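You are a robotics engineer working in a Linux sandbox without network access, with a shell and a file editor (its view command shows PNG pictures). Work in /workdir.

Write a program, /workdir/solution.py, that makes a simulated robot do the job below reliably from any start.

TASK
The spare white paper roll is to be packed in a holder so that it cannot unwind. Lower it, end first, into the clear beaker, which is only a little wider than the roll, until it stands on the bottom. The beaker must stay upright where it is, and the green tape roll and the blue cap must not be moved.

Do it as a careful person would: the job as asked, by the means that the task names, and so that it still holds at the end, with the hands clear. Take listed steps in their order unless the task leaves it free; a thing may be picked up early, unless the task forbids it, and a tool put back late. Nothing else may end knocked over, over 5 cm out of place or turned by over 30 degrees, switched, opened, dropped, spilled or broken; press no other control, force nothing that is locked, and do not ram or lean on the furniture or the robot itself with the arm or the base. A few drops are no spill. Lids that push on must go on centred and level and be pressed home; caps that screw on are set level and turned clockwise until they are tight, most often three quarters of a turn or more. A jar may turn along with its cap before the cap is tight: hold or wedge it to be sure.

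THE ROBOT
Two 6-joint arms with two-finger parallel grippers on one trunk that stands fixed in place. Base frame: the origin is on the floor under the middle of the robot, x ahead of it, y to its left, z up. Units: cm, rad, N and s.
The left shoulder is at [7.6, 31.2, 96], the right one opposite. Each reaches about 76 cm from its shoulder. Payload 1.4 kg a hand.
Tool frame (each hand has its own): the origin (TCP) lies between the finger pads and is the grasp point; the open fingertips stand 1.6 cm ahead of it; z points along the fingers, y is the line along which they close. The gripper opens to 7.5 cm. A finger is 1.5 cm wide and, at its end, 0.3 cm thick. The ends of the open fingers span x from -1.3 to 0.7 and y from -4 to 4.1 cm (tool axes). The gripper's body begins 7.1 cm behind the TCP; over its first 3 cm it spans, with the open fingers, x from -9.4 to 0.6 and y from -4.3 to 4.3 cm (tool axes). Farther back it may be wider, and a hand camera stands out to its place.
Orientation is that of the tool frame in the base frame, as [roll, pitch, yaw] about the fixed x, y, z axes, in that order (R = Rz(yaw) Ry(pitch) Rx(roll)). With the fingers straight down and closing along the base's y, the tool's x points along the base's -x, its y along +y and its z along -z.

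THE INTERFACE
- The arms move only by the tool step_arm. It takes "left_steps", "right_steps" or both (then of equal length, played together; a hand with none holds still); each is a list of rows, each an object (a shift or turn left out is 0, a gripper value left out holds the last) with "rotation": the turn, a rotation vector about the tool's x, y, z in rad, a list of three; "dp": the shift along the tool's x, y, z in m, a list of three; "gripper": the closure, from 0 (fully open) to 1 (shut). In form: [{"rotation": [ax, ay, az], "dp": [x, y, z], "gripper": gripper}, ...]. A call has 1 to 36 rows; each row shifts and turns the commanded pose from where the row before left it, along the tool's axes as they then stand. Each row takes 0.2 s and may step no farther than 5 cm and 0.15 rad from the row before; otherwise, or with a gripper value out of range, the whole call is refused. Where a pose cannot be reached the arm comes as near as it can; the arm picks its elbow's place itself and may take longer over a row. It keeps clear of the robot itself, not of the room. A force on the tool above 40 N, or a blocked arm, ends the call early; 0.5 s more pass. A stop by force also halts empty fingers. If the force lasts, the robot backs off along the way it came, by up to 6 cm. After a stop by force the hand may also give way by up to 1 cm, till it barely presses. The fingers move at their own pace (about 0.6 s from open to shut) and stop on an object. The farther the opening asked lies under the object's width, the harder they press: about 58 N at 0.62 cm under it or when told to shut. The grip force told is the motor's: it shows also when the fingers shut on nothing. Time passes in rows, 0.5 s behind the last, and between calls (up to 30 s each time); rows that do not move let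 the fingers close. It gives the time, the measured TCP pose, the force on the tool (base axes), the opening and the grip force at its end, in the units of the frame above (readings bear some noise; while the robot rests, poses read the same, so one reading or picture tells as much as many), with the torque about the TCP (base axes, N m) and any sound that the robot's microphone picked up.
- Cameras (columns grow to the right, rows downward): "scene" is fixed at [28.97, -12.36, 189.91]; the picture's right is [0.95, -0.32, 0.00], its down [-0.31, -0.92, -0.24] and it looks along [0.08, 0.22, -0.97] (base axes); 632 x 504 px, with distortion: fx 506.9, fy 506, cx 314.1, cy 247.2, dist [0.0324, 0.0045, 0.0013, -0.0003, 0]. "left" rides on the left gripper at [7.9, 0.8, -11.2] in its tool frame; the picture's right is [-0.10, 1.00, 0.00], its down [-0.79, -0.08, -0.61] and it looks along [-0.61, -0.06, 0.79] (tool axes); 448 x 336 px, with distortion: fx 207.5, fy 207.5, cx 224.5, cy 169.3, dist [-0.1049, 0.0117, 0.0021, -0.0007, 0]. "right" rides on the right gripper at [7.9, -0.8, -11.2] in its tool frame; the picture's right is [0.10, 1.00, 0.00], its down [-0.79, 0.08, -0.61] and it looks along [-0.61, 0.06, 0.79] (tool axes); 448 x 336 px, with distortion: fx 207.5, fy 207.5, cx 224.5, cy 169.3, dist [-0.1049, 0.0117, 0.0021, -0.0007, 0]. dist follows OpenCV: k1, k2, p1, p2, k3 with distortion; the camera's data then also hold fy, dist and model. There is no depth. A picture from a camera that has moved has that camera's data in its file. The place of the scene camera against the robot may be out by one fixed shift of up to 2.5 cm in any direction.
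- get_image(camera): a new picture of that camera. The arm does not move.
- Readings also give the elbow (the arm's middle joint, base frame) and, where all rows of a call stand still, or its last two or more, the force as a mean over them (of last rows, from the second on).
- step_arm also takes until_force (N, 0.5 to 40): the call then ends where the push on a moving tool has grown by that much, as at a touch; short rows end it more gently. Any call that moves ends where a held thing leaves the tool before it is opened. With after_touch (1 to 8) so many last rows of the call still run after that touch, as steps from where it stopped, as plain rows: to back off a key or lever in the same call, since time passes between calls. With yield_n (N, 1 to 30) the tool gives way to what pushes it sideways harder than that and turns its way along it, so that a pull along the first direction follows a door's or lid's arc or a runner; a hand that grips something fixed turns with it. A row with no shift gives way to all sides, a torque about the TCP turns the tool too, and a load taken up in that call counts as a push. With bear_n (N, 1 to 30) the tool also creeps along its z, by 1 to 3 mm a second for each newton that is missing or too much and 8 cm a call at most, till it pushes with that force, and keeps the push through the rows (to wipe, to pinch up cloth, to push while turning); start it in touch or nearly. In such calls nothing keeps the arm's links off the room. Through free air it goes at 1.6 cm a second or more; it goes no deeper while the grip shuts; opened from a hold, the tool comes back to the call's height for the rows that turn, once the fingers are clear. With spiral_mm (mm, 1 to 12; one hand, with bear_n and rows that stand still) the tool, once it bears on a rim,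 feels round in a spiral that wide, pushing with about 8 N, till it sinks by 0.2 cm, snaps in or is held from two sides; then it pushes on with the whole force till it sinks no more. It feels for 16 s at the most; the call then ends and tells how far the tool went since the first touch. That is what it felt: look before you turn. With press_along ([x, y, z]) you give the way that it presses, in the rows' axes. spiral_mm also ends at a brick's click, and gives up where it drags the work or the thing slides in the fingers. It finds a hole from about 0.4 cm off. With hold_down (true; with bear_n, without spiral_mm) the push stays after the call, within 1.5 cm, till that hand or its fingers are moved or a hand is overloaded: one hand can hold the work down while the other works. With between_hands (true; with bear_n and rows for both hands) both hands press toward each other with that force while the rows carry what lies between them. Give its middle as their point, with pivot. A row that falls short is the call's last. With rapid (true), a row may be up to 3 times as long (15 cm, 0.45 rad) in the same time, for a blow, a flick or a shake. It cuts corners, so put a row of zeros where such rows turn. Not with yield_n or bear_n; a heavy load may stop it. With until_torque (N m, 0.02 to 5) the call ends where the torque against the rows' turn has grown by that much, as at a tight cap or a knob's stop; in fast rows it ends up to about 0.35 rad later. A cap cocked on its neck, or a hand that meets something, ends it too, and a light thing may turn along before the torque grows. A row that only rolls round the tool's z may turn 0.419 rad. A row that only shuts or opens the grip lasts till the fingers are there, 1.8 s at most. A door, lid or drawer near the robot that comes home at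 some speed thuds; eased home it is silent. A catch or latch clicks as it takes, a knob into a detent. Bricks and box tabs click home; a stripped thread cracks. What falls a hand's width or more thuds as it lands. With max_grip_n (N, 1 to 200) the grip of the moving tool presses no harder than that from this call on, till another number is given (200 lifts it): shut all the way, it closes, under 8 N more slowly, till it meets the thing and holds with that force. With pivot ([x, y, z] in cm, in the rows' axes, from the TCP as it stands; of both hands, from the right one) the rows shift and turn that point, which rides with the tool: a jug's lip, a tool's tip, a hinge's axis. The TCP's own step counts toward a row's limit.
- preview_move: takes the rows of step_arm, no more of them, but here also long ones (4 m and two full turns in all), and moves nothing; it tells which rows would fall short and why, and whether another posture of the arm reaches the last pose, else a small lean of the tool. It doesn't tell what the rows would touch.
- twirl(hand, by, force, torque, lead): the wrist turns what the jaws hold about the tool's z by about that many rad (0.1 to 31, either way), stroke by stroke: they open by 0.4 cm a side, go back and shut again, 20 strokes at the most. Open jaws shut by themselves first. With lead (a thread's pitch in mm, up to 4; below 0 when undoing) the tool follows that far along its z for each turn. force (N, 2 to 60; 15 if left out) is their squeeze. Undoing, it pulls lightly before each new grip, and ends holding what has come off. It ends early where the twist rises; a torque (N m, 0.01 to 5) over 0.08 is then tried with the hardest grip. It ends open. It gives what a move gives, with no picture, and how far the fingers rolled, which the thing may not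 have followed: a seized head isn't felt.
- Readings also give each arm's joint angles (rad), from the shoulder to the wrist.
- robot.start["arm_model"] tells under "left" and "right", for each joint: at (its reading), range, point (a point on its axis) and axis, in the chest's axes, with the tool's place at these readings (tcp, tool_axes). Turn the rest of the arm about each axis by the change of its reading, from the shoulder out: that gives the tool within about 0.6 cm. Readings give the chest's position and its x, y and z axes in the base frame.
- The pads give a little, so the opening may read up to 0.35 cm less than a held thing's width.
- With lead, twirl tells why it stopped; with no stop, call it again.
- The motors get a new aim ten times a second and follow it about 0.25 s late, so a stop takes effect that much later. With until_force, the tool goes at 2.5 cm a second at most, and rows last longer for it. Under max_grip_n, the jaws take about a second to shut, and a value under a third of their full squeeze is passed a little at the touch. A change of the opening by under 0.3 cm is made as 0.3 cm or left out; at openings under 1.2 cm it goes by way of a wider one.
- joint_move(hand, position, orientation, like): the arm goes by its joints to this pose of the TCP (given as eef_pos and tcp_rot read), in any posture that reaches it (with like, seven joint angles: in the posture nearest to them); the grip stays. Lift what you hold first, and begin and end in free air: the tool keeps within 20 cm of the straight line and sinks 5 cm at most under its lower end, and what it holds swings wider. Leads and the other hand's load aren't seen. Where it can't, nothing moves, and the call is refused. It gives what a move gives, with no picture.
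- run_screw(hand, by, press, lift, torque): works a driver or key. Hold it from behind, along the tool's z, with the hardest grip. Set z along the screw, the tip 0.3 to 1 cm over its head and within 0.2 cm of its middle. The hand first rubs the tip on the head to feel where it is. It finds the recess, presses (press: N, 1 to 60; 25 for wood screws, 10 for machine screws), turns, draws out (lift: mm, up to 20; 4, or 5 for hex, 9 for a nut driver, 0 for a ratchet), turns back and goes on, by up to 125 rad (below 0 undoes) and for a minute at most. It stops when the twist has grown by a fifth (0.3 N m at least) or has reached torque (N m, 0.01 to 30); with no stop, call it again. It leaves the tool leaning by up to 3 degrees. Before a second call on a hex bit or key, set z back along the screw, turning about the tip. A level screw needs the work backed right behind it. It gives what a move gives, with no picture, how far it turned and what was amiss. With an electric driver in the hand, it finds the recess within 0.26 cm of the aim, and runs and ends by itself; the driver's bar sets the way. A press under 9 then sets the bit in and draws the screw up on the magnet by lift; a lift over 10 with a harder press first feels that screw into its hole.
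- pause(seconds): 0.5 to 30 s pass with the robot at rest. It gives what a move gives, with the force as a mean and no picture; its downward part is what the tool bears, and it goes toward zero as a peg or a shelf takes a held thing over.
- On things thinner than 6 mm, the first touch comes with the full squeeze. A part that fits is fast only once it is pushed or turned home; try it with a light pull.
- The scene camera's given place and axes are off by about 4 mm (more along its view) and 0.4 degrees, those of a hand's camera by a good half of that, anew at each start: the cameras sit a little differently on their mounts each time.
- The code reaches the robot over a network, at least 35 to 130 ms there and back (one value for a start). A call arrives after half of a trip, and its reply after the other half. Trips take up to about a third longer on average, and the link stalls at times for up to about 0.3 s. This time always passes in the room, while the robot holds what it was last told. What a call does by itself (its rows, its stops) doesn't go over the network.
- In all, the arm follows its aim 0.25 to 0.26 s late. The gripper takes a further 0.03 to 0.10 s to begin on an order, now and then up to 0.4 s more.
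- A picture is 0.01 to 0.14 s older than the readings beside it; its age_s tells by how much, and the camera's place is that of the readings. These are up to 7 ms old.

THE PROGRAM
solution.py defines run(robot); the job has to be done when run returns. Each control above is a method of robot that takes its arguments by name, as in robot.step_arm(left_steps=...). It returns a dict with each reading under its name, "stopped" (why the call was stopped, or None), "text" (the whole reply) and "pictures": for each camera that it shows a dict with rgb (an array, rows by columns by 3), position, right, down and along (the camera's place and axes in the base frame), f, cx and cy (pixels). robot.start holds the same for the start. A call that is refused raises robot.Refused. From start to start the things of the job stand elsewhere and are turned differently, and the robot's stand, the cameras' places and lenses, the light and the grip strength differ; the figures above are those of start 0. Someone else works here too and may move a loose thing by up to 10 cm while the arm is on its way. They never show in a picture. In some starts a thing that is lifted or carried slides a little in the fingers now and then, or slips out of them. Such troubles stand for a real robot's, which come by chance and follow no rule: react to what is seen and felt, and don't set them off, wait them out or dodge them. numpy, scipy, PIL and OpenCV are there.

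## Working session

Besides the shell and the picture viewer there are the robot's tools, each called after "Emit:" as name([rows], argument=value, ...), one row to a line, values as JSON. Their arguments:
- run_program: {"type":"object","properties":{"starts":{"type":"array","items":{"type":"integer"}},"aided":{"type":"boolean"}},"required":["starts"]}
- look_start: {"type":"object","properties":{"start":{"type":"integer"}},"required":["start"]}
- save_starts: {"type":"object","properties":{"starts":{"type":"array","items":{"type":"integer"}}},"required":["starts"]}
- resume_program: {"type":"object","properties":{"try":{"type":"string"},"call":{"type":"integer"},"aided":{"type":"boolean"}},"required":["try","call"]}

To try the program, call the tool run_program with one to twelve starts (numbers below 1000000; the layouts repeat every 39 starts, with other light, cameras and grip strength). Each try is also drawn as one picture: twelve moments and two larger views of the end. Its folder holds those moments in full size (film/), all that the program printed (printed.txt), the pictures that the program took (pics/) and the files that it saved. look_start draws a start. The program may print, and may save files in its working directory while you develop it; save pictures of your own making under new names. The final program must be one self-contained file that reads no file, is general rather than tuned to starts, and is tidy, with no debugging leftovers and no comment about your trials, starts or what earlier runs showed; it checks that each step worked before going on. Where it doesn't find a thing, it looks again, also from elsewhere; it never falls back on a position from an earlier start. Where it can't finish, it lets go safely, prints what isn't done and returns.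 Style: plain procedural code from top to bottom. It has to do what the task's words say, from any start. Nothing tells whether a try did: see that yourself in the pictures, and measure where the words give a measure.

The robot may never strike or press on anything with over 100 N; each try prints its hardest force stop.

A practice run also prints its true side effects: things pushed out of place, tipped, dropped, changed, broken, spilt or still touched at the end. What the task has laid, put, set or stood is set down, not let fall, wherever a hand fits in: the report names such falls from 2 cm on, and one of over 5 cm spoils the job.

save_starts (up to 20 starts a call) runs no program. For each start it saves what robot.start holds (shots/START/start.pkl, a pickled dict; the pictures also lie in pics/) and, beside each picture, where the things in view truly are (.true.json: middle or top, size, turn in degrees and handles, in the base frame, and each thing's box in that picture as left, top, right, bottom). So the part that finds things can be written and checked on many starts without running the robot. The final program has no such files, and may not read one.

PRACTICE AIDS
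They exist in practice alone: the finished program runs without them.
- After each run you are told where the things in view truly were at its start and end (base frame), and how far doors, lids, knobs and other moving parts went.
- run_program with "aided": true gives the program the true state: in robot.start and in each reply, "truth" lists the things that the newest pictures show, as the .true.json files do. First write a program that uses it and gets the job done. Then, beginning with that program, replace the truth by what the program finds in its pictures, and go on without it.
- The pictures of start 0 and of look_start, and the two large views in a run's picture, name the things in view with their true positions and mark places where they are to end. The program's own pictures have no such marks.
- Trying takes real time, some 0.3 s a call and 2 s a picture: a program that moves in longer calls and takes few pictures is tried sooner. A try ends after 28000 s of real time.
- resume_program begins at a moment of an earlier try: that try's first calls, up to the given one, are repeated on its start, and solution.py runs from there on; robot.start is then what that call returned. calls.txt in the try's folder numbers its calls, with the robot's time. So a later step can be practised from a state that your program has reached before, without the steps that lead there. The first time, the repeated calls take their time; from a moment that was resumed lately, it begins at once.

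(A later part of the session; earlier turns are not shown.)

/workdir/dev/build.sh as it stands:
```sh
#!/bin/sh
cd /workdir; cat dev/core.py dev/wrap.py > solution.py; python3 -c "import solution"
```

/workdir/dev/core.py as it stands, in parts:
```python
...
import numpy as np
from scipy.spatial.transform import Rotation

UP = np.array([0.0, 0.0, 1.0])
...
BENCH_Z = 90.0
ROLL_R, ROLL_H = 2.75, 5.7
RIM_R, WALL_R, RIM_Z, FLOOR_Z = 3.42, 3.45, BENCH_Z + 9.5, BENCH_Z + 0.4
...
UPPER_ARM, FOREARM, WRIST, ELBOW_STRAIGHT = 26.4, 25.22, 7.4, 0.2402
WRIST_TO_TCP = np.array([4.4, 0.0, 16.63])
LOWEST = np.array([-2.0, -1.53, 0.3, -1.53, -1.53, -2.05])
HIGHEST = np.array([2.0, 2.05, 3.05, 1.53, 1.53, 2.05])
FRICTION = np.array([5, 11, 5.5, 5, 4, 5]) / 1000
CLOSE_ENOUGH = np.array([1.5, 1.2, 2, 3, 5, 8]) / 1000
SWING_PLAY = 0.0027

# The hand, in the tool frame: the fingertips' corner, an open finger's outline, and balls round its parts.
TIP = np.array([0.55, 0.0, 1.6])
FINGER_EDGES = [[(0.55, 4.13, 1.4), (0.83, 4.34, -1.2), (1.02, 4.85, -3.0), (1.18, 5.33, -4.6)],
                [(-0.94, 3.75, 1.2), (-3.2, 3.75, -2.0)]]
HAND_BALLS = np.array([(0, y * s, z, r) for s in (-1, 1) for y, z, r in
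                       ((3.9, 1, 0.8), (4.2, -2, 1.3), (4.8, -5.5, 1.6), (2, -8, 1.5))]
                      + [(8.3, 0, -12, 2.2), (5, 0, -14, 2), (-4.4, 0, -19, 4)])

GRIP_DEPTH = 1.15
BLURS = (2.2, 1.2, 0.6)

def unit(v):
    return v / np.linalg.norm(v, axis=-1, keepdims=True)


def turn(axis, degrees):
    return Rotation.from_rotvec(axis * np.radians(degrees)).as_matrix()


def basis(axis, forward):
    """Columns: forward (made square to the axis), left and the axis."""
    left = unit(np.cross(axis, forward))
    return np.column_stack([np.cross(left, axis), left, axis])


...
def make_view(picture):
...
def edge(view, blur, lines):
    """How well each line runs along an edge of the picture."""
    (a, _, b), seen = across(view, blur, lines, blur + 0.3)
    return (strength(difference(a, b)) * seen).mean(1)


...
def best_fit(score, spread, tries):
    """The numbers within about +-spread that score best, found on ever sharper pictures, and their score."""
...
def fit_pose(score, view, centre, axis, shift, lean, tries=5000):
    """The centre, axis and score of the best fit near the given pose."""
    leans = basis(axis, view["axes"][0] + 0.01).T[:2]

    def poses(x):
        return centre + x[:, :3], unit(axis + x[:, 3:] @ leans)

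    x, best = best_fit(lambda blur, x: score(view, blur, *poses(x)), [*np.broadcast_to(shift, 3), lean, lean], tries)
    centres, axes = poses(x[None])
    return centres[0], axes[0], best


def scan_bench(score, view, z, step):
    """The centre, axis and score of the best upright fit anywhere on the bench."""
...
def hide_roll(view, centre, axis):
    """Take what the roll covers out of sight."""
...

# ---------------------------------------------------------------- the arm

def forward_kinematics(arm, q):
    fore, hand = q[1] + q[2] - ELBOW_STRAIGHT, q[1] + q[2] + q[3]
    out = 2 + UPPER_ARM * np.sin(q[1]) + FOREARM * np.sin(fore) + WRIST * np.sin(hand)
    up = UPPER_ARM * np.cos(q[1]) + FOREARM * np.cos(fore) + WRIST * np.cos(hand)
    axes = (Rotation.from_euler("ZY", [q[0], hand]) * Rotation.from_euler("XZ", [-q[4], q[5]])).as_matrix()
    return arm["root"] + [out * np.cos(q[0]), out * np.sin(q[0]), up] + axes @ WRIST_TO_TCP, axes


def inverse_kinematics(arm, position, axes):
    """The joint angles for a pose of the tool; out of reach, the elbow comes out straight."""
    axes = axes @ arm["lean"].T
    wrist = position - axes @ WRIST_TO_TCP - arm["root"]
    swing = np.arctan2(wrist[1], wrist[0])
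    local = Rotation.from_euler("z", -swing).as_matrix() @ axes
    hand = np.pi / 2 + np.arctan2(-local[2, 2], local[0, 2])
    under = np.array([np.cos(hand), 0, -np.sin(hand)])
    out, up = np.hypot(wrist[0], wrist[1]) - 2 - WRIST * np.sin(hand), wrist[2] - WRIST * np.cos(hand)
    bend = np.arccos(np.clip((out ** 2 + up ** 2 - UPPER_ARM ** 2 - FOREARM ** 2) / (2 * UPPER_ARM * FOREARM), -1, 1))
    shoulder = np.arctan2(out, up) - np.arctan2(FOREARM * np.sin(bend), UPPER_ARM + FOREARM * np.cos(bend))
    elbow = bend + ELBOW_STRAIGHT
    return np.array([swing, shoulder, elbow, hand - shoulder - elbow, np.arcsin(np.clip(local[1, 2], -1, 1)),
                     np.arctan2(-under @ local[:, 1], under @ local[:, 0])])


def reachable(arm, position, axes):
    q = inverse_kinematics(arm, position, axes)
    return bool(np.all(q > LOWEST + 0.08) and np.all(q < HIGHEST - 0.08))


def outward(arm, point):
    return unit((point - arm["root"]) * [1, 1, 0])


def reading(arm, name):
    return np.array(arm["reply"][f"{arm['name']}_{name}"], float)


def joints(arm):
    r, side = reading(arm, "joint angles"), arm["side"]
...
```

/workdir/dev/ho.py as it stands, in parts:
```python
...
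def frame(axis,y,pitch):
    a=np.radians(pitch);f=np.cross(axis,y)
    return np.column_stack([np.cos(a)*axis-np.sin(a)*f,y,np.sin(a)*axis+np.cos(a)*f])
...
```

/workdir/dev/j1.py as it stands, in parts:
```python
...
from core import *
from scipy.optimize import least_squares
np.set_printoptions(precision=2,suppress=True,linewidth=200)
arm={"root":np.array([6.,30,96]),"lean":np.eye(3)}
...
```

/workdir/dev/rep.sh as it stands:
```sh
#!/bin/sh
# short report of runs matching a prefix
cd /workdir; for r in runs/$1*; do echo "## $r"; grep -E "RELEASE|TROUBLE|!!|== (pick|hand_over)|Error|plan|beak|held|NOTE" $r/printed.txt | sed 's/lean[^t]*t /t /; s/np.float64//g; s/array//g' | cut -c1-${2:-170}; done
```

View /workdir/runs/011_start3/film.png

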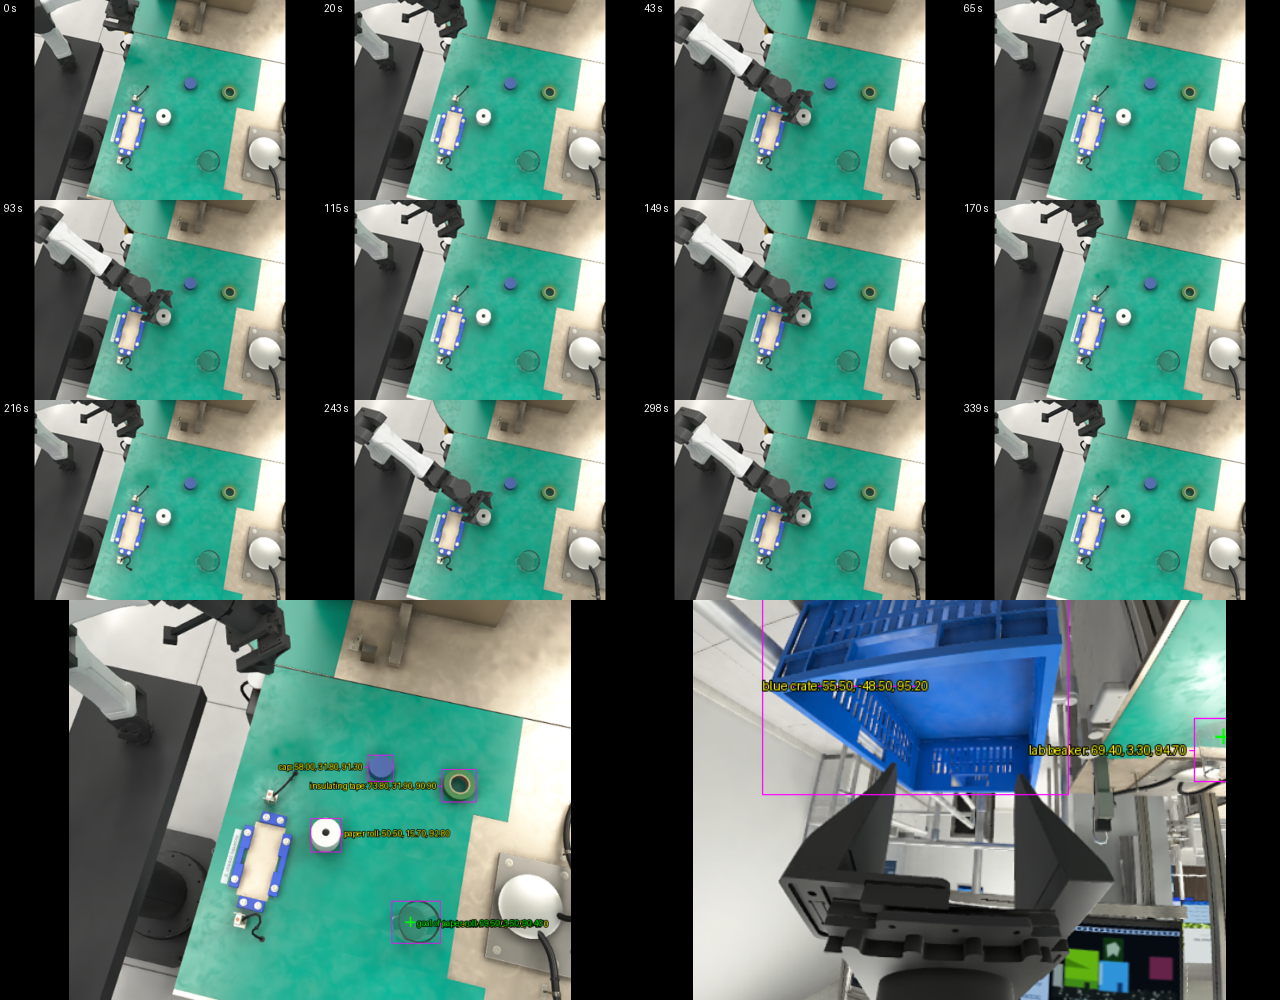

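View /workdir/dev/m.png

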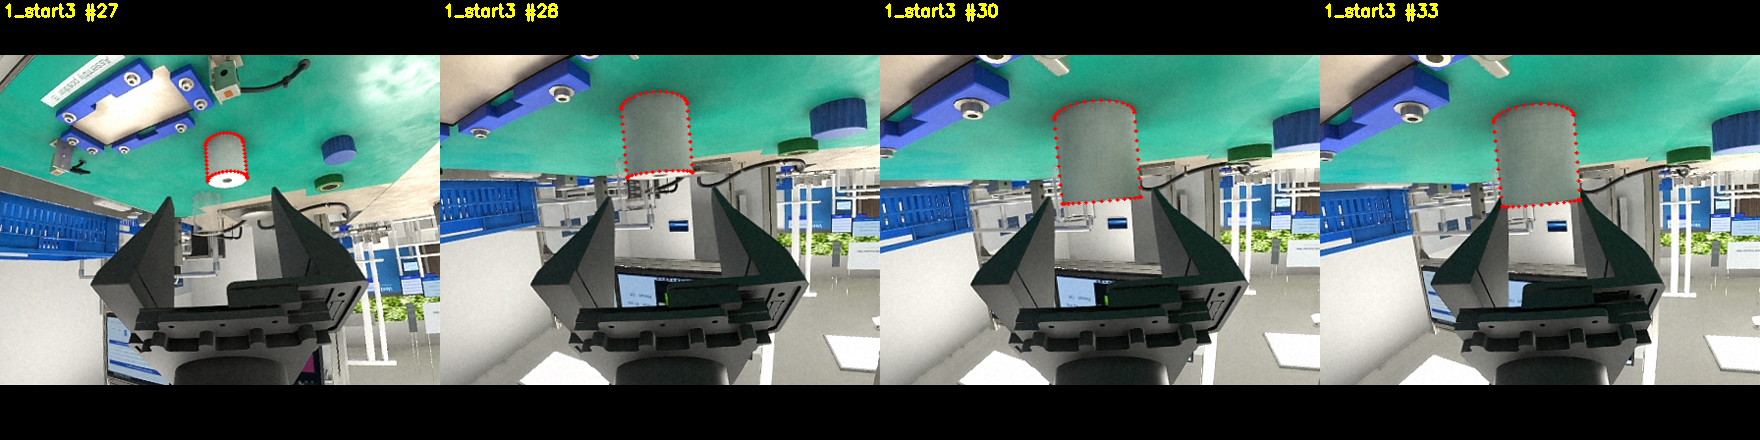

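```bash
cd /workdir; cp dev/core.py dev/core_v1.py; cp dev/wrap.py dev/wrap_v1.py; python3 - <<'E'
s=open('dev/core.py').read()
head,rest=s.split("# ---------------------------------------------------------------- the arm")
head=head.replace("from scipy.spatial","from scipy.optimize import least_squares\nfrom scipy.spatial")
head=head.replace("SWING_PLAY = 0.0027\n","""SWING_PLAY = 0.0027
# How far the true joint angles and the arm's root tend to lie from what is read.
ERROR_SPREAD = np.array([0.01, 0.015, 0.025, 0.07, 0.06, 0.06, 3, 2, 1])
""")
head=head.replace("+ [(8.3, 0, -12, 2.2), (5, 0, -14, 2), (-4.4, 0, -19, 4)])","+ [(5, 0, -14, 2), (-4.4, 0, -19, 4), (8.3, 0, -12, 2.2)])")
head=head.replace("GRIP_DEPTH = 1.15\n","LAST_DROP = 4.65\nCLEAR_Z = RIM_Z + 3\n")
head=head.replace("[*np.broadcast_to(shift, 3), lean, lean], tries)","[*np.broadcast_to(shift, 3), *np.broadcast_to(lean, 2)], tries)")
head=head.replace("""    x, best = best_fit(lambda blur, x: score(view, blur, *poses(x)), [*np.broadcast_to(shift, 3), *np.broadcast_to(lean, 2)], tries)
""","""    spread = [*np.broadcast_to(shift, 3), *np.broadcast_to(lean, 2)]
    x, best = best_fit(lambda blur, x: score(view, blur, *poses(x)), spread, tries)
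""")
body='''# ---------------------------------------------------------------- the arm

def forward_kinematics(q):
    """The tool's position, from the arm's root, and its axes."""
    fore, hand = q[1] + q[2] - ELBOW_STRAIGHT, q[1] + q[2] + q[3]
    out = 2 + UPPER_ARM * np.sin(q[1]) + FOREARM * np.sin(fore) + WRIST * np.sin(hand)
    up = UPPER_ARM * np.cos(q[1]) + FOREARM * np.cos(fore) + WRIST * np.cos(hand)
    axes = (Rotation.from_euler("ZY", [q[0], hand]) * Rotation.from_euler("XZ", [-q[4], q[5]])).as_matrix()
    return [out * np.cos(q[0]), out * np.sin(q[0]), up] + axes @ WRIST_TO_TCP, axes


def inverse_kinematics(position, axes):
    """The joint angles for such a pose; out of reach, the elbow comes out straight."""
    wrist = position - axes @ WRIST_TO_TCP
    swing = np.arctan2(wrist[1], wrist[0])
    local = Rotation.from_euler("z", -swing).as_matrix() @ axes
    hand = np.pi / 2 + np.arctan2(-local[2, 2], local[0, 2])
    under = np.array([np.cos(hand), 0, -np.sin(hand)])
    out, up = np.hypot(wrist[0], wrist[1]) - 2 - WRIST * np.sin(hand), wrist[2] - WRIST * np.cos(hand)
    bend = np.arccos(np.clip((out ** 2 + up ** 2 - UPPER_ARM ** 2 - FOREARM ** 2) / (2 * UPPER_ARM * FOREARM), -1, 1))
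    shoulder = np.arctan2(out, up) - np.arctan2(FOREARM * np.sin(bend), UPPER_ARM + FOREARM * np.cos(bend))
    elbow = bend + ELBOW_STRAIGHT
    return np.array([swing, shoulder, elbow, hand - shoulder - elbow, np.arcsin(np.clip(local[1, 2], -1, 1)),
                     np.arctan2(-under @ local[:, 1], under @ local[:, 0])])


def pose_at(arm, q):
    """The tool's true pose at these joint readings."""
    position, axes = forward_kinematics(q + arm["errors"][:6])
    return arm["root"] + arm["errors"][6:] + position, axes


def joints_for(arm, position, axes):
    return inverse_kinematics(position - arm["root"] - arm["errors"][6:], axes) - arm["errors"][:6]


def joint_room(arm, position, axes):
    q = joints_for(arm, position, axes)
    return min((q - LOWEST).min(), (HIGHEST - q).min())


def reachable(arm, position, axes):
    return joint_room(arm, position, axes) > 0.08


def outward(arm, point):
    return unit((point - arm["root"] - arm["errors"][6:]) * [1, 1, 0])


def reading(arm, name):
    return np.array(arm["reply"][f"{arm['name']}_{name}"], float)


def joints(arm):
    r, side = reading(arm, "joint angles"), arm["side"]
    return np.array([arm["slack"] - side * r[0], r[1], r[3], r[4], side * (r[5] - np.pi / 2), -side * r[6]])


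def tool_pose(arm):
    return pose_at(arm, joints(arm))


def to_tool(arm, centre, axis):
    position, axes = tool_pose(arm)
    return axes.T @ (centre - position), axes.T @ axis


def from_tool(arm, centre, axis):
    position, axes = tool_pose(arm)
    return position + axes @ centre, axes @ axis


def lowest_point(arm, position, axes):
    """The height of the lowest part of the hand or of the roll in it."""
    balls = np.vstack([HAND_BALLS, [*arm["held"][0], 3.5]]) if arm["held"] else HAND_BALLS
    return position[2] + (balls[:, :3] @ axes[2] - balls[:, 3]).min()


def play(arm, rows):
    for first in range(0, len(rows), 36):
        before = joints(arm)[0]
        arm["reply"] = arm["robot"].step_arm(**{arm["name"] + "_steps": rows[first:first + 36]})
        arm["slack"] = np.clip(arm["slack"] + before - joints(arm)[0], -SWING_PLAY, SWING_PLAY)
        if arm["reply"]["stopped"]:
            arm["aim"] = joints(arm)
            raise RuntimeError(f"the {arm['name']} arm was stopped: {arm['reply']['stopped']}")


def move_joints(arm, goal):
    """Go smoothly to these joint angles, aiming past them by the present sag and by each joint's friction."""
    way = np.sign(goal - joints(arm)) * (np.abs(goal - joints(arm)) > CLOSE_ENOUGH)
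    aim = np.clip(np.where(way, goal + arm["sag"] + way * FRICTION, arm["aim"]), LOWEST, HIGHEST)
    change = aim - arm["aim"]
    size = np.abs(change) @ [30, 20, 15, 12, 10, 7]
    t = np.linspace(0, 1, 3 + int(np.sqrt(size) + 0.6 * size))
    path = [forward_kinematics(arm["aim"] + change * share) for share in t * t * (3 - 2 * t)]
    rows = [{"dp": (a.T @ (q - p) / 100).tolist(), "rotation": Rotation.from_matrix(a.T @ b).as_rotvec().tolist()}
            for (p, a), (q, b) in zip(path, path[1:])]
    arm["aim"] = aim
    play(arm, rows)
    missed = aim - way * FRICTION - arm["sag"] - joints(arm)
    # A nearly straight elbow hardly moves the tool, so its misses say nothing about the sag.
    missed -= np.clip((0.9 - goal[2]) / 0.3, 0, 1) * missed[2] * np.array([0, -0.49, 1, -0.51, 0, 0])
    arm["sag"] = np.clip(arm["sag"] + 0.6 * np.abs(way) * missed, -0.06, 0.06)


def move(arm, position, axes):
    move_joints(arm, joints_for(arm, position, axes))


def travel(arm, position, axes):
    """Go a long way, keeping well over the things on the bench."""
    middle = (joints(arm) + joints_for(arm, position, axes)) / 2
    while lowest_point(arm, *pose_at(arm, middle)) < CLEAR_Z + 3:
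        middle[1] -= 0.02
    move_joints(arm, middle)
    move(arm, position, axes)


def settle(arm, position, axes, within):
    for _ in range(5):
        move(arm, position, axes)
        missed = np.abs(tool_pose(arm)[0] - position) - within
        if missed.max() < 0:
            return
    if missed.max() > 0.3:
        raise RuntimeError(f"the {arm['name']} hand doesn't get to its place")


def rise_clear(arm):
    """Raise the arm at its shoulder until the hand and its load are over the things on the bench."""
    q = joints(arm)
    while lowest_point(arm, *pose_at(arm, q)) < CLEAR_Z:
        q[1] -= 0.01
    move_joints(arm, q)


def set_opening(arm, width):
    play(arm, [{"gripper": float(np.clip(1 - width / 7.5, 0, 1))}, {}])


def hand_axes(axis, forward, pitch):
    """The tool's axes when it points forward, pitched down from the plane square to the axis."""
    return basis(axis, forward) @ turn(np.array([0.0, 1.0, 0.0]), 90 + pitch)


def rest(arm):
    out = np.array([28, 10 * arm["side"], 0])
    travel(arm, arm["root"] + out + 18 * UP, hand_axes(UP, unit(out), 55))


def wake(robot, name, side):
    """Raise an arm clear of the bench and return what is known about it."""
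    arm = {"robot": robot, "name": name, "side": side, "root": np.array([6.0, 30.0 * side, 96.0]), "reply": robot.start,
           "errors": np.zeros(9), "sightings": [], "sag": np.zeros(6), "slack": 0.0, "held": None}
    position, axes = tool_pose(arm)
    view = make_view(robot.start["pictures"][name])
    arm["camera"] = axes.T @ (view["position"] - position), view["axes"] @ axes
    rise = max(100.5 - position[2], 0)
    count = int(rise / 2.5) + 1
    play(arm, [{"dp": (axes.T @ UP * rise / count / 100).tolist(), "gripper": 0}] * count)
    position, angles = reading(arm, "eef_pos"), reading(arm, "tcp_rot")
    arm["reply"] = robot.joint_move(hand=name, position=position.tolist(), orientation=angles.tolist())
    arm["aim"] = joints_for(arm, position, Rotation.from_euler("xyz", angles).as_matrix())
    move(arm, position * [1, 1, 0] + 113 * UP, hand_axes(UP, outward(arm, position), 60))
    rest(arm)
    calibrate_camera(arm)
    return arm


# ---------------------------------------------------------------- looking

def scene_view(robot):
    return make_view(robot.get_image(camera="scene")["pictures"]["scene"])


def hand_view(arm, picture=None):
    """A picture from the hand's camera, placed in the tool frame."""
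    view = make_view(picture or arm["robot"].get_image(camera=arm["name"])["pictures"][arm["name"]])
    view["position"], view["axes"] = arm["camera"]
    return view


def calibrate_camera(arm):
    """Find where the camera sits on its mount from the outline of the open fingers."""
    views = [hand_view(arm, arm["robot"].start["pictures"][arm["name"]]), hand_view(arm)]
    lines = np.array([[np.interp(np.linspace(0, len(corners) - 1, 25), range(len(corners)), k) for k in np.transpose(corners)]
                      for corners in FINGER_EDGES]).transpose(0, 2, 1)
    lines = np.concatenate([lines, lines * [1, -1, 1]])
    shift, _ = best_fit(lambda blur, x: np.mean([edge(view, blur, line - x[:, None]) for view in views for line in lines], 0),
                        [0.7, 0.7, 0.7], 1000)
    arm["camera"] = arm["camera"][0] + shift, arm["camera"][1]


def calibrate_arm(arm):
    """Find the arm's errors and the things' places that agree best with all that its camera has seen."""
    things = list({id(sighting[0]): sighting[0] for sighting in arm["sightings"]}.values())

    def misfit(x):
        arm["errors"], parts = x[:9], [x[:9] / ERROR_SPREAD, x[9:] / 0.5]
        for thing, shift in zip(things, x[9:].reshape(-1, 2)):
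            thing["centre"] = thing["in_scene"] + [*shift, 0]
        for thing, q, centre, axis in arm["sightings"]:
            position, axes = pose_at(arm, q)
            off, ray = axes.T @ (thing["centre"] - position) - centre, centre - arm["camera"][0]
            distance, along = np.linalg.norm(ray), off @ unit(ray)
            parts += [np.arcsinh(part) for part in ((off - along * unit(ray)) / (0.06 + 0.003 * distance),
                                                    [along / (0.0006 * distance ** 2)], (axes @ axis)[:2] / 0.02)]
        return np.concatenate(parts)

    misfit(least_squares(misfit, np.concatenate([arm["errors"], np.zeros(2 * len(things))]), x_scale="jac").x)


def check_held(arm):
    """Measure how the roll lies in the fingers; return the view, with the roll hidden."""
    if not 4.9 < reading(arm, "gripper_width") < 5.8:
        raise RuntimeError("the roll isn't in the fingers")
    view = hand_view(arm)
    centre, axis, score = fit_pose(roll_score, view, arm["held"][0] * [1, 0, 1], unit(arm["held"][1] * [1, 0, 1]),
                                   [1.2, 0.1, 1.2], [0.015, 0.15])
    if score < 0.6:
        raise RuntimeError("the roll can't be seen in the fingers")
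    arm["held"] = centre, axis
    hide_roll(view, centre, axis)
    return view


def sight(arm, thing, shift, lean):
    """Find a thing with the hand's camera and return its pose; one that stands on the bench calibrates the arm."""
    view = check_held(arm) if arm["held"] else hand_view(arm)
    centre, axis, score = fit_pose(thing["score"], view, *to_tool(arm, thing["centre"], thing["axis"]), shift, lean, 8000)
    if score < thing["least"]:
        raise RuntimeError(f"the {thing['name']} isn't where it was expected")
    if thing["stands"]:
        arm["sightings"].append((thing, joints(arm), centre, axis))
        calibrate_arm(arm)
    else:
        thing["centre"], thing["axis"] = from_tool(arm, centre, axis)
    return from_tool(arm, centre, axis)


def viewing_pose(arm, target, spin):
    """The nearest pose, with the wrist turned by spin, whose camera sees the target from well above."""
    place, camera_axes = arm["camera"]
    ray = unit(np.array([0.55 * np.sign(spin), -0.4, 1])) @ camera_axes
    for distance in range(20, 50, 2):
        for pitch in range(55, 0, -5):
            position = target
            for _ in range(4):
                axes = hand_axes(UP, outward(arm, position), pitch) @ turn(UP, spin)
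                position = target - axes @ (place + distance * ray)
            if (joint_room(arm, position, axes) > 0.25 and lowest_point(arm, position, axes) > CLEAR_Z + 1
                    and 0.45 < -axes[2] @ ray < 0.8):
                return position, axes
    raise RuntimeError("there is no place to look from")


def survey(arm, thing, spins):
    """Look at a thing from several sides, unless this arm has done so."""
    for spin in spins[sum(sighting[0] is thing for sighting in arm["sightings"]):]:
        travel(arm, *viewing_pose(arm, thing["centre"], spin))
        sight(arm, thing, *((2.5, 0.08) if arm["sightings"] else (5, 0.15)))


def find_things(robot):
    view = scene_view(robot)
    things = []
    for name, score, z, step, least in (("roll", roll_score, BENCH_Z + ROLL_H / 2, 0.7, 0.6), ("beaker", beaker_score, RIM_Z, 0.4, 0.6)):
        centre = scan_bench(score, view, z, step)[0]
        things.append({"name": name, "score": score, "least": least, "in_scene": centre, "centre": centre, "axis": UP, "stands": True})
    return things


# ---------------------------------------------------------------- planning

def grip_pose(centre, axis, forward, pitch, depth):
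    """The tool's pose with the fingertips this deep past the end of the roll that the axis points to."""
    axes = hand_axes(axis, forward, pitch)
    return centre + (ROLL_H / 2 - depth) * axis + 0.2 * basis(axis, forward)[:, 0] - axes @ TIP, axes


def grip_depth(held):
    return ROLL_H / 2 - (TIP - held[0]) @ held[1]


def grip_pitch(held):
    return np.degrees(np.arctan2(-held[1][2], -held[1][0]))


def dip(pitch):
    """How far the fingertips may go into the beaker before the fingers' lower edge meets its rim."""
    return np.interp(pitch, [-5, 6, 45], [-0.6, -0.1, 0.4])


def lowering_depth(pitch):
    return LAST_DROP - (RIM_Z - FLOOR_Z - ROLL_H) + dip(pitch)


def planned_hold(pitch):
    position, axes = grip_pose(np.zeros(3), UP, np.array([1.0, 0.0, 0.0]), pitch, lowering_depth(pitch))
    return -axes.T @ position, axes.T @ UP


def lowering_pose(arm, held, rim, height):
    """The tool's pose with the roll's foot this high over the rim, tilted as little as the reach allows; or None."""
    forward = outward(arm, rim)
    sunk = max(-height, 0) / 2
    for tilt in np.arange(0, np.interp(height, [-4, 0], [5, 14]), 0.5):
        axis = turn(np.cross(UP, forward), -tilt) @ UP
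        axes = basis(axis, forward) @ basis(held[1], UP).T
        position = rim + (height + sunk) * UP + (ROLL_H / 2 - sunk) * axis - axes @ held[0]
        if reachable(arm, position, axes):
            return position, axes
    return None


def can_lower(arm, held, rim, spare):
    """Whether the arm reaches the beaker with this much to spare, with the roll held upright like this."""
    axes = basis(UP, outward(arm, rim)) @ basis(held[1], UP).T
    return reachable(arm, rim + spare * outward(arm, rim) + ROLL_H / 2 * UP - axes @ held[0], axes)


def room_from_beaker(position, axes, rim):
    points = position + HAND_BALLS[:, :3] @ axes.T - rim
    beside, above = np.hypot(points[:, 0], points[:, 1]) - RIM_R - 0.4, points[:, 2]
    return (np.hypot(np.maximum(beside, 0), np.maximum(above, 0)) - HAND_BALLS[:, 3]).min()


def plan_pick(arm, roll, rim):
    """The direction, pitch and depth of the grip: one that serves the beaker too, else one for handing over."""
    direct = [(pitch, lowering_depth(pitch)) for pitch in (42, 38) if can_lower(arm, planned_hold(pitch), rim, 1)]
    for room in (2.5, 1.0):
        for pitch, depth in direct + [(50, 2.5), (45, 2.5), (41, 2.2), (37, 1.7), (32, 1.5), (26, 1.3)]:
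            for heading in (0, -15, 15, -30, 30, -45, 45, -60, 60):
                forward = turn(UP, heading) @ outward(arm, roll)
                position, axes = grip_pose(roll, UP, forward, pitch, depth)
                if all(reachable(arm, position + shift, axes) and room_from_beaker(position + shift, axes, rim) > room
                       for shift in (forward, 3 * UP - 3 * forward, 2 * UP)):
                    return (forward, pitch, depth), (pitch, depth) in direct
    raise RuntimeError("the roll can't be reached")


# ---------------------------------------------------------------- the steps

def close_in(arm, roll, forward, pitch, depth):
    """Bring the open fingers round the roll's end by sight and grip it."""
    for back, off, shift in ((3, depth + 2.5, 2.0), (0, depth + 1, 1.0)) + ((0, 0, 0.7),) * 4:
        position, axes = grip_pose(roll["centre"], roll["axis"], forward, pitch, depth)
        settle(arm, position + off * roll["axis"] - back * forward, axes, 0.12 + 0.1 * off)
        sight(arm, roll, shift, 0.03 + 0.03 * shift)
        if np.linalg.norm(grip_pose(roll["centre"], roll["axis"], forward, pitch, depth)[0] - tool_pose(arm)[0]) < 0.22:
            break
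    set_opening(arm, 6)
    set_opening(arm, 0)
    arm["held"] = to_tool(arm, roll["centre"], roll["axis"])
    check_held(arm)


def pick(arm, roll, forward, pitch, depth):
    position, axes = grip_pose(roll["centre"], UP, forward, pitch, depth)
    travel(arm, position + 9 * UP - 6 * forward, axes)
    close_in(arm, roll, forward, pitch, depth)
    rise_clear(arm)
    check_held(arm)


def hand_over(giver, taker, rim):
    """Pass the roll in the air; the other hand takes its free end, as flatly as the beaker's distance demands."""
    pitch = next((pitch for pitch in range(40, 2, -2) if can_lower(taker, planned_hold(pitch + 2), rim, 1)), 2)
    depth = lowering_depth(pitch)
    mirror = np.array([1, giver["side"], 1])
    centre, axis, forward = (mirror * v for v in ([53, -10, 117], unit(np.array([0.27, -0.82, -0.5])), [0.49, 0.57, -0.66]))
    axes = basis(-axis, -forward) @ basis(giver["held"][1], UP).T
    travel(giver, centre - axes @ giver["held"][0], axes)
    check_held(giver)
    centre, axis = from_tool(giver, *giver["held"])
    roll = {"name": "roll", "score": roll_score, "least": 0.6, "centre": centre, "axis": -axis, "stands": False}
    position, axes = grip_pose(centre, -axis, forward, pitch, depth)
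    standoff = position - 6 * axis - 7 * forward, axes
    travel(taker, *standoff)
    sight(taker, roll, 3, 0.12)
    close_in(taker, roll, forward, pitch, depth)
    set_opening(giver, 7.5)
    giver["held"] = None
    position, axes = tool_pose(giver)
    move(giver, position + 4 * axis - 3 * axes[:, 2], axes)
    move(giver, position + 6 * axis - 10 * axes[:, 2], axes)
    rest(giver)
    check_held(taker)


def lower_in(arm, beaker):
    """Lower the roll until the fingers are level with the rim, and let it go."""
    position, axes = lowering_pose(arm, arm["held"], beaker["centre"] - 1.0 * outward(arm, beaker["centre"]), 2.5)
    travel(arm, position + UP - 6 * outward(arm, position), axes)
    settle(arm, *(lowering_pose(arm, arm["held"], beaker["centre"], 1.3) or (position, axes)), 0.5)
    sight(arm, beaker, 0.8, 0.02)
    deepest = grip_depth(arm["held"]) - ROLL_H - dip(grip_pitch(arm["held"]))
    for height in (0.6, 0, -0.7, *np.linspace(-1.5, deepest + 0.5, 4), deepest):
        pose = lowering_pose(arm, arm["held"], beaker["centre"], height)
        if pose is None:
            raise RuntimeError("the beaker is out of reach")
        settle(arm, *pose, [0.15, 0.15, 0.15 if height == deepest else 0.45])
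    set_opening(arm, 5.95)
    arm["held"] = None
    set_opening(arm, 4.5)
    rise_clear(arm)
    set_opening(arm, 7.5)
    rest(arm)


def run(robot):
    arms = [wake(robot, "left", 1), wake(robot, "right", -1)]
    for _ in range(5):
        try:
            roll, beaker = find_things(robot)
            arm, other = arms
            survey(arm, roll, (0,))
            grip, direct = plan_pick(arm, roll["centre"], beaker["centre"])
            if not direct:
                rest(arm)
            survey(arm if direct else other, beaker, (70, -70))
            if not direct:
                rest(other)
            pick(arm, roll, *grip)
            if not direct:
                hand_over(arm, other, beaker["centre"])
                arm = other
            lower_in(arm, beaker)
            scene_view(robot)
            return
        except RuntimeError as trouble:
            print("TROUBLE", trouble)
            for arm in arms:
                if 4.9 < reading(arm, "gripper_width") < 5.8:
                    return
                arm["held"] = None
                set_opening(arm, 7.5)
                rise_clear(arm)
                rest(arm)
'''
open('dev/core.py','w').write(head+body)
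E
cat > dev/t_view.py <<'E'
import sys;sys.path.insert(0,'dev')
from core import *
np.set_printoptions(precision=2,suppress=True,linewidth=200)
for side in(1,-1):
  ca=np.array([[-0.10*side,1,0],[-0.79,-0.08*side,-0.61],[-0.61,-0.06*side,0.79]])
  arm={"root":np.array([6,30.*side,96]),"errors":np.zeros(9),"held":None,"camera":(np.array([7.9,.8*side,-11.2]),ca)}
  for t in ([51,15,99.5],[62,2,99.5],[80,-8,99.5],[68,-16,99.5],[50,15,92.85],[70,20,92.85],[60,35,92.85]):
    for spin in (0,70,-70):
        try:
            p,R=viewing_pose(arm,np.array(t,float),spin);c=p+R@arm['camera'][0];d=c-t
            print(side,t,spin,'d %.0f elev %.0f pitch %.0f'%(np.linalg.norm(d),np.degrees(np.arcsin(d[2]/np.linalg.norm(d))),np.degrees(np.arcsin(-R[2,2]))),p,joints_for(arm,p,R))
        except RuntimeError as e:print(side,t,spin,e)
E
time python3 dev/t_view.py
```

```text
1 [51, 15, 99.5] 0 d 20 elev 39 pitch 55 [ 48.46  15.57 107.45] [-0.33  0.35  1.1   1.08 -0.    0.  ]
1 [51, 15, 99.5] 70 there is no place to look from
1 [51, 15, 99.5] -70 there is no place to look from
1 [62, 2, 99.5] 0 d 26 elev 29 pitch 45 [ 53.76   6.   109.8 ] [-0.47  0.64  0.64  1.08 -0.    0.  ]
1 [62, 2, 99.5] 70 there is no place to look from
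1 [62, 2, 99.5] -70 there is no place to look from
1 [80, -8, 99.5] 0 there is no place to look from
1 [80, -8, 99.5] 70 there is no place to look from
1 [80, -8, 99.5] -70 there is no place to look from
1 [68, -16, 99.5] 0 there is no place to look from
1 [68, -16, 99.5] 70 there is no place to look from
1 [68, -16, 99.5] -70 there is no place to look from
1 [50, 15, 92.85] 0 d 28 elev 39 pitch 55 [ 41.67  17.78 105.84] [-0.33  0.04  1.55  0.95 -0.    0.  ]
1 [50, 15, 92.85] 70 there is no place to look from
1 [50, 15, 92.85] -70 there is no place to look from
1 [70, 20, 92.85] 0 d 30 elev 34 pitch 50 [ 58.6   21.76 106.15] [-0.16  0.66  0.71  1.07 -0.    0.  ]
1 [70, 20, 92.85] 70 there is no place to look from
1 [70, 20, 92.85] -70 there is no place to look from
1 [60, 35, 92.85] 0 d 28 elev 39 pitch 55 [ 51.26  34.13 105.84] [ 0.09  0.35  1.17  1.01 -0.    0.  ]
1 [60, 35, 92.85] 70 there is no place to look from
1 [60, 35, 92.85] -70 there is no place to look from
-1 [51, 15, 99.5] 0 d 28 elev 29 pitch 45 [ 43.25   7.33 110.77] [ 0.79  0.63  0.61  1.11  0.   -0.  ]
-1 [51, 15, 99.5] 70 there is no place to look from
-1 [51, 15, 99.5] -70 there is no place to look from
-1 [62, 2, 99.5] 0 d 30 elev 29 pitch 45 [ 51.01  -4.26 111.74] [ 0.52  0.61  0.6   1.14  0.   -0.  ]
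-1 [62, 2, 99.5] 70 there is no place to look from
-1 [62, 2, 99.5] -70 there is no place to look from
-1 [80, -8, 99.5] 0 there is no place to look from
-1 [80, -8, 99.5] 70 there is no place to look from
-1 [80, -8, 99.5] -70 there is no place to look from
-1 [68, -16, 99.5] 0 d 28 elev 29 pitch 45 [ 57.35 -18.34 110.77] [ 0.22  0.63  0.62  1.11  0.   -0.  ]
-1 [68, -16, 99.5] 70 there is no place to look from
-1 [68, -16, 99.5] -70 there is no place to look from
-1 [50, 15, 92.85] 0 d 30 elev 34 pitch 50 [ 41.92   6.76 106.15] [ 0.8   0.55  0.91  0.99  0.   -0.  ]
-1 [50, 15, 92.85] 70 there is no place to look from
-1 [50, 15, 92.85] -70 there is no place to look from
-1 [70, 20, 92.85] 0 there is no place to look from
-1 [70, 20, 92.85] 70 there is no place to look from
-1 [70, 20, 92.85] -70 there is no place to look from
-1 [60, 35, 92.85] 0 there is no place to look from
-1 [60, 35, 92.85] 70 there is no place to look from
-1 [60, 35, 92.85] -70 there is no place to look from
real	0m7.927s
user	0m7.333s
sys	0m0.266s
```

```bash
cd /workdir; sed -i 's/\[0.55 \* np.sign(spin), -0.4, 1\]/[-0.5 * np.sign(spin), -0.4, 1]/' dev/core.py; time python3 dev/t_view.py
```

```text
1 [51, 15, 99.5] 0 d 20 elev 39 pitch 55 [ 48.46  15.57 107.45] [-0.33  0.35  1.1   1.08 -0.    0.  ]
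1 [51, 15, 99.5] 70 d 20 elev 52 pitch 35 [ 50.75  14.25 110.36] [-0.46  0.07  1.62  0.5   0.1   1.15]
1 [51, 15, 99.5] -70 d 20 elev 50 pitch 40 [ 51.59  13.71 110.35] [-0.23  0.17  1.44  0.66 -0.09 -1.15]
1 [62, 2, 99.5] 0 d 26 elev 29 pitch 45 [ 53.76   6.   109.8 ] [-0.47  0.64  0.64  1.08 -0.    0.  ]
1 [62, 2, 99.5] 70 d 20 elev 47 pitch 30 [ 60.81   1.72 110.32] [-0.56  0.62  0.94  0.53  0.07  1.18]
1 [62, 2, 99.5] -70 d 20 elev 42 pitch 30 [ 60.72   1.52 110.35] [-0.39  0.62  0.94  0.53 -0.07 -1.18]
1 [80, -8, 99.5] 0 there is no place to look from
1 [80, -8, 99.5] 70 d 32 elev 30 pitch 10 [ 68.58   0.98 115.27] [-0.51  0.83  0.69  0.22  0.08  1.21]
1 [80, -8, 99.5] -70 d 38 elev 29 pitch 15 [ 60.73  -5.43 118.57] [-0.49  0.74  0.64  0.46 -0.08 -1.2 ]
1 [68, -16, 99.5] 0 there is no place to look from
1 [68, -16, 99.5] 70 d 22 elev 30 pitch 10 [ 62.99 -12.4  110.33] [-0.71  0.91  0.75  0.09  0.07  1.21]
1 [68, -16, 99.5] -70 d 26 elev 29 pitch 15 [ 59.37 -13.44 112.69] [-0.61  0.86  0.67  0.31 -0.08 -1.2 ]
1 [50, 15, 92.85] 0 d 28 elev 39 pitch 55 [ 41.67  17.78 105.84] [-0.33  0.04  1.55  0.95 -0.    0.  ]
1 [50, 15, 92.85] 70 d 26 elev 52 pitch 35 [ 47.45  17.13 108.41] [-0.44 -0.09  1.85  0.42  0.11  1.14]
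1 [50, 15, 92.85] -70 d 26 elev 50 pitch 40 [ 46.84  12.58 108.32] [-0.28  0.01  1.7   0.56 -0.1  -1.14]
1 [70, 20, 92.85] 0 d 30 elev 34 pitch 50 [ 58.6   21.76 106.15] [-0.16  0.66  0.71  1.07 -0.    0.  ]
1 [70, 20, 92.85] 70 d 26 elev 52 pitch 35 [ 67.13  21.68 108.41] [-0.22  0.69  0.83  0.66  0.07  1.17]
1 [70, 20, 92.85] -70 d 26 elev 46 pitch 35 [ 66.06  17.29 108.09] [-0.12  0.67  0.89  0.63 -0.07 -1.17]
1 [60, 35, 92.85] 0 d 28 elev 39 pitch 55 [ 51.26  34.13 105.84] [ 0.09  0.35  1.17  1.01 -0.    0.  ]
1 [60, 35, 92.85] 70 d 26 elev 52 pitch 35 [ 56.8   35.91 108.41] [0.01 0.21 1.54 0.44 0.09 1.16]
1 [60, 35, 92.85] -70 d 26 elev 50 pitch 40 [ 58.14  31.48 108.32] [ 0.13  0.31  1.35  0.61 -0.08 -1.16]
-1 [51, 15, 99.5] 0 d 28 elev 29 pitch 45 [ 43.25   7.33 110.77] [ 0.79  0.63  0.61  1.11  0.   -0.  ]
-1 [51, 15, 99.5] 70 d 20 elev 42 pitch 30 [ 49.64  15.05 110.35] [0.72 0.68 0.84 0.57 0.07 1.18]
-1 [51, 15, 99.5] -70 d 20 elev 47 pitch 30 [ 49.78  14.89 110.32] [ 0.88  0.68  0.84  0.57 -0.07 -1.18]
-1 [62, 2, 99.5] 0 d 30 elev 29 pitch 45 [ 51.01  -4.26 111.74] [ 0.52  0.61  0.6   1.14  0.   -0.  ]
-1 [62, 2, 99.5] 70 d 20 elev 42 pitch 30 [ 60.7    2.41 110.35] [0.45 0.74 0.74 0.62 0.07 1.18]
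-1 [62, 2, 99.5] -70 d 20 elev 47 pitch 30 [ 60.79   2.21 110.32] [ 0.61  0.74  0.74  0.61 -0.07 -1.18]
-1 [80, -8, 99.5] 0 there is no place to look from
-1 [80, -8, 99.5] 70 d 26 elev 29 pitch 15 [ 71.01  -7.45 112.69] [0.26 0.86 0.67 0.31 0.08 1.2 ]
-1 [80, -8, 99.5] -70 d 22 elev 30 pitch 10 [ 74.06  -9.67 110.33] [ 0.37  0.91  0.75  0.09 -0.07 -1.21]
-1 [68, -16, 99.5] 0 d 28 elev 29 pitch 45 [ 57.35 -18.34 110.77] [ 0.22  0.63  0.62  1.11  0.   -0.  ]
-1 [68, -16, 99.5] 70 d 20 elev 42 pitch 30 [ 66.88 -15.23 110.35] [0.15 0.68 0.85 0.57 0.07 1.18]
-1 [68, -16, 99.5] -70 d 20 elev 47 pitch 30 [ 66.91 -15.44 110.32] [ 0.32  0.68  0.85  0.57 -0.07 -1.18]
-1 [50, 15, 92.85] 0 d 30 elev 34 pitch 50 [ 41.92   6.76 106.15] [ 0.8   0.55  0.91  0.99  0.   -0.  ]
-1 [50, 15, 92.85] 70 d 26 elev 50 pitch 40 [ 46.11  15.81 108.32] [0.77 0.78 0.62 0.87 0.06 1.17]
-1 [50, 15, 92.85] -70 d 26 elev 52 pitch 35 [ 48.7   11.94 108.41] [ 0.86  0.59  1.01  0.59 -0.07 -1.17]
-1 [70, 20, 92.85] 0 there is no place to look from
-1 [70, 20, 92.85] 70 d 32 elev 29 pitch 15 [ 56.45  15.69 108.98] [0.66 0.76 0.99 0.08 0.08 1.2 ]
-1 [70, 20, 92.85] -70 d 30 elev 34 pitch 15 [ 62.51  11.24 108.67] [ 0.71  0.88  0.79  0.16 -0.07 -1.2 ]
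-1 [60, 35, 92.85] 0 there is no place to look from
-1 [60, 35, 92.85] 70 d 34 elev 29 pitch 15 [ 46.17  27.03 109.96] [0.88 0.88 0.74 0.21 0.07 1.2 ]
-1 [60, 35, 92.85] -70 d 32 elev 30 pitch 10 [ 53.02  22.25 108.62] [ 0.91  0.85  0.93 -0.03 -0.08 -1.21]
real	0m3.296s
user	0m3.426s
sys	0m0.076s
```

```bash
cd /workdir; python3 - <<'E'
s=open('dev/core.py').read()
s=s.replace('''def survey(arm, thing, spins):
    """Look at a thing from several sides, unless this arm has done so."""
    for spin in spins[sum(''','''def survey(arm, thing):
    """Look at a thing from two sides, unless this arm has done so."""
    for spin in (70, -70)[sum(''')
s=s.replace("survey(arm, roll, (0,))","survey(arm, roll)").replace("other, beaker, (70, -70))","other, beaker)")
open('dev/core.py','w').write(s)
E
cat > dev/wrap.py <<'E'


# ================= development wrapper =================
import pickle as _pk, traceback as _tb
np.set_printoptions(precision=2, suppress=True, linewidth=200)
_LOG = []; _S = {"truth": {}, "pic": None, "arm": None}
class _Spy:
    def __init__(s, r): s._r = r; s.start = r.start; s.Refused = r.Refused
    def __getattr__(s, n):
        f = getattr(s._r, n)
        def g(**k):
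            r = f(**k)
            if n == "get_image":
                _S["truth"] = {t["name"]: t for t in r.get("truth", [])}; _S["pic"] = r["pictures"][k["camera"]]; _S["cam"] = k["camera"]
                if k["camera"] == "scene": _LOG.append(dict(kind="scene", cam="scene", pic=_S["pic"], truth=_S["truth"]))
            else:
                _S["t"] = r.get("time")
                if "reach" in r["text"]: print("   !! reach", [l for l in r["text"].split("\n") if "reach" in l])
                if r.get("stopped"): print("   !! stopped", r["stopped"])
                snd = [l for l in r["text"].split("\n") if "sound" in l.lower() or "thud" in l]
                if snd: print("   !! sound", snd)
            return r
        return g
def _true(kind):
    T = _S["truth"]
    if kind == "roll_score" and "paper roll" in T: return np.array(T["paper roll"]["centre"], float) + [0, 0, .03]
    if kind == "beaker_score" and "lab beaker" in T:
        b = T["lab beaker"]; y = np.radians(b["yaw"]); return np.array(b["centre"]) + [.2 * np.cos(y), .2 * np.sin(y), 4.8]
def _wrap(name, after=None, before=None):
    f = globals()[name]
    def g(*a, **k):
        if before: before(*a, **k)
        r = f(*a, **k)
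        if after: after(r, *a, **k)
        return r
    globals()[name] = g
_wrap("hand_view", lambda r, arm, *a: _S.update(arm=arm))
def _fit(r, score, view, centre, axis, shift, lean, tries=0):
    if tries == 400: return
    t = _true(score.__name__); arm = _S["arm"]; hand = _S["cam"] != "scene"
    w, wa = from_tool(arm, *r[:2]) if hand else r[:2]
    p, pa = from_tool(arm, centre, axis) if hand else (centre, axis)
    print(f"  fit#{len(_LOG)} {_S['cam']} {score.__name__[:4]} s={r[2]:.2f} at", w, "moved", w - p, "daxis", wa - pa, "err", None if t is None else w - t)
    _LOG.append(dict(kind=score.__name__, cam=_S["cam"], pic=_S["pic"], pos=view["position"], axes=view["axes"], clear=view["clear"] > .5, prior=(centre, axis, shift, lean), fit=r, truth=_S["truth"],
                     q=joints(arm) if hand else None, errors=arm["errors"].copy() if hand else None, held=arm["held"] if hand else None, true=t))
_wrap("fit_pose", _fit)
def _scan(r, score, view, *a):
    t = _true(score.__name__); print(f"  scan#{len(_LOG)}", score.__name__, r[0], r[1], "s=%.2f" % r[2], "err", None if t is None else r[0] - t)
    _LOG.append(dict(kind=score.__name__, cam=_S["cam"], pic=_S["pic"], pos=view["position"], axes=view["axes"], clear=view["clear"] > .5, prior=None, fit=r, truth=_S["truth"], true=t))
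_wrap("scan_bench", _scan)
_wrap("calibrate_arm", lambda r, arm: print("     errors", np.degrees(arm["errors"][:6]), arm["errors"][6:], "thing", arm["sightings"][-1][0]["centre"]))
_E = []
_wrap("move", lambda r, arm, p, a: _E.append(tool_pose(arm)[0] - p))
_wrap("settle", lambda r, arm, p, a, w=0: print("  settle", p, [round(float(np.linalg.norm(e)), 2) for e in _E], "first", _E[0], "last", _E[-1], "F", reading(arm, "force"), "q3 %.2f" % joints(arm)[2], "pitch %.1f" % np.degrees(np.arcsin(-a[2, 2]))), lambda *a: _E.clear())
_wrap("check_held", lambda r, arm: print("  held", arm["name"], arm["held"][0], "pitch %.1f depth %.2f w" % (grip_pitch(arm["held"]), grip_depth(arm["held"])), reading(arm, "gripper_width"), "t", _S["t"]))
_wrap("plan_pick", lambda r, *a: print("  plan", r))
_wrap("calibrate_camera", lambda r, arm: print("  camera", arm["camera"][0]))
def _opening(arm, w):
    if 5.6 < w < 5.99 and "truth" in arm["robot"].start:
        v = hand_view(arm); r, b = _true("roll_score"), _true("beaker_score")
        _LOG.append(dict(kind="none", cam=_S["cam"], pic=_S["pic"], pos=v["position"], axes=v["axes"], truth=_S["truth"], q=joints(arm), held=arm["held"], true=r))
        if r is not None and b is not None: print("  RELEASE roll-rim", r - b, "tilts", _S["truth"]["paper roll"]["tilt"], _S["truth"]["lab beaker"]["tilt"], "fall %.1f" % (r[2] - 93.25), "meant", from_tool(arm, *arm["held"])[0] - arm["sightings"][-1][0]["centre"])
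_wrap("set_opening", lambda r, arm, w: print("  opening", w, reading(arm, "gripper_width")), _opening)
for _n in ("pick", "hand_over", "survey", "lower_in", "close_in"):
    _wrap(_n, None, lambda *a, _n=_n: print("==", _n, _S.get("t")))
_run = run
def run(robot):
    import io, contextlib, sys
    out = io.StringIO()
    with contextlib.redirect_stdout(out):
        try: _run(_Spy(robot))
        except Exception: _tb.print_exc(file=sys.stdout)
    open("out.txt", "w").write(out.getvalue())
    print("\n".join(l[:150] for l in out.getvalue().split("\n") if any(k in l for k in ("RELEASE", "TROUBLE", "!!", "Error", "plan", "Trouble", "Done", "Not done"))))
    _pk.dump(_LOG, open("log.pkl", "wb"))
E
sed -i 's#\$r/printed.txt#$r/out.txt#' dev/rep.sh; sh dev/build.sh
```

```text
(no output)
```

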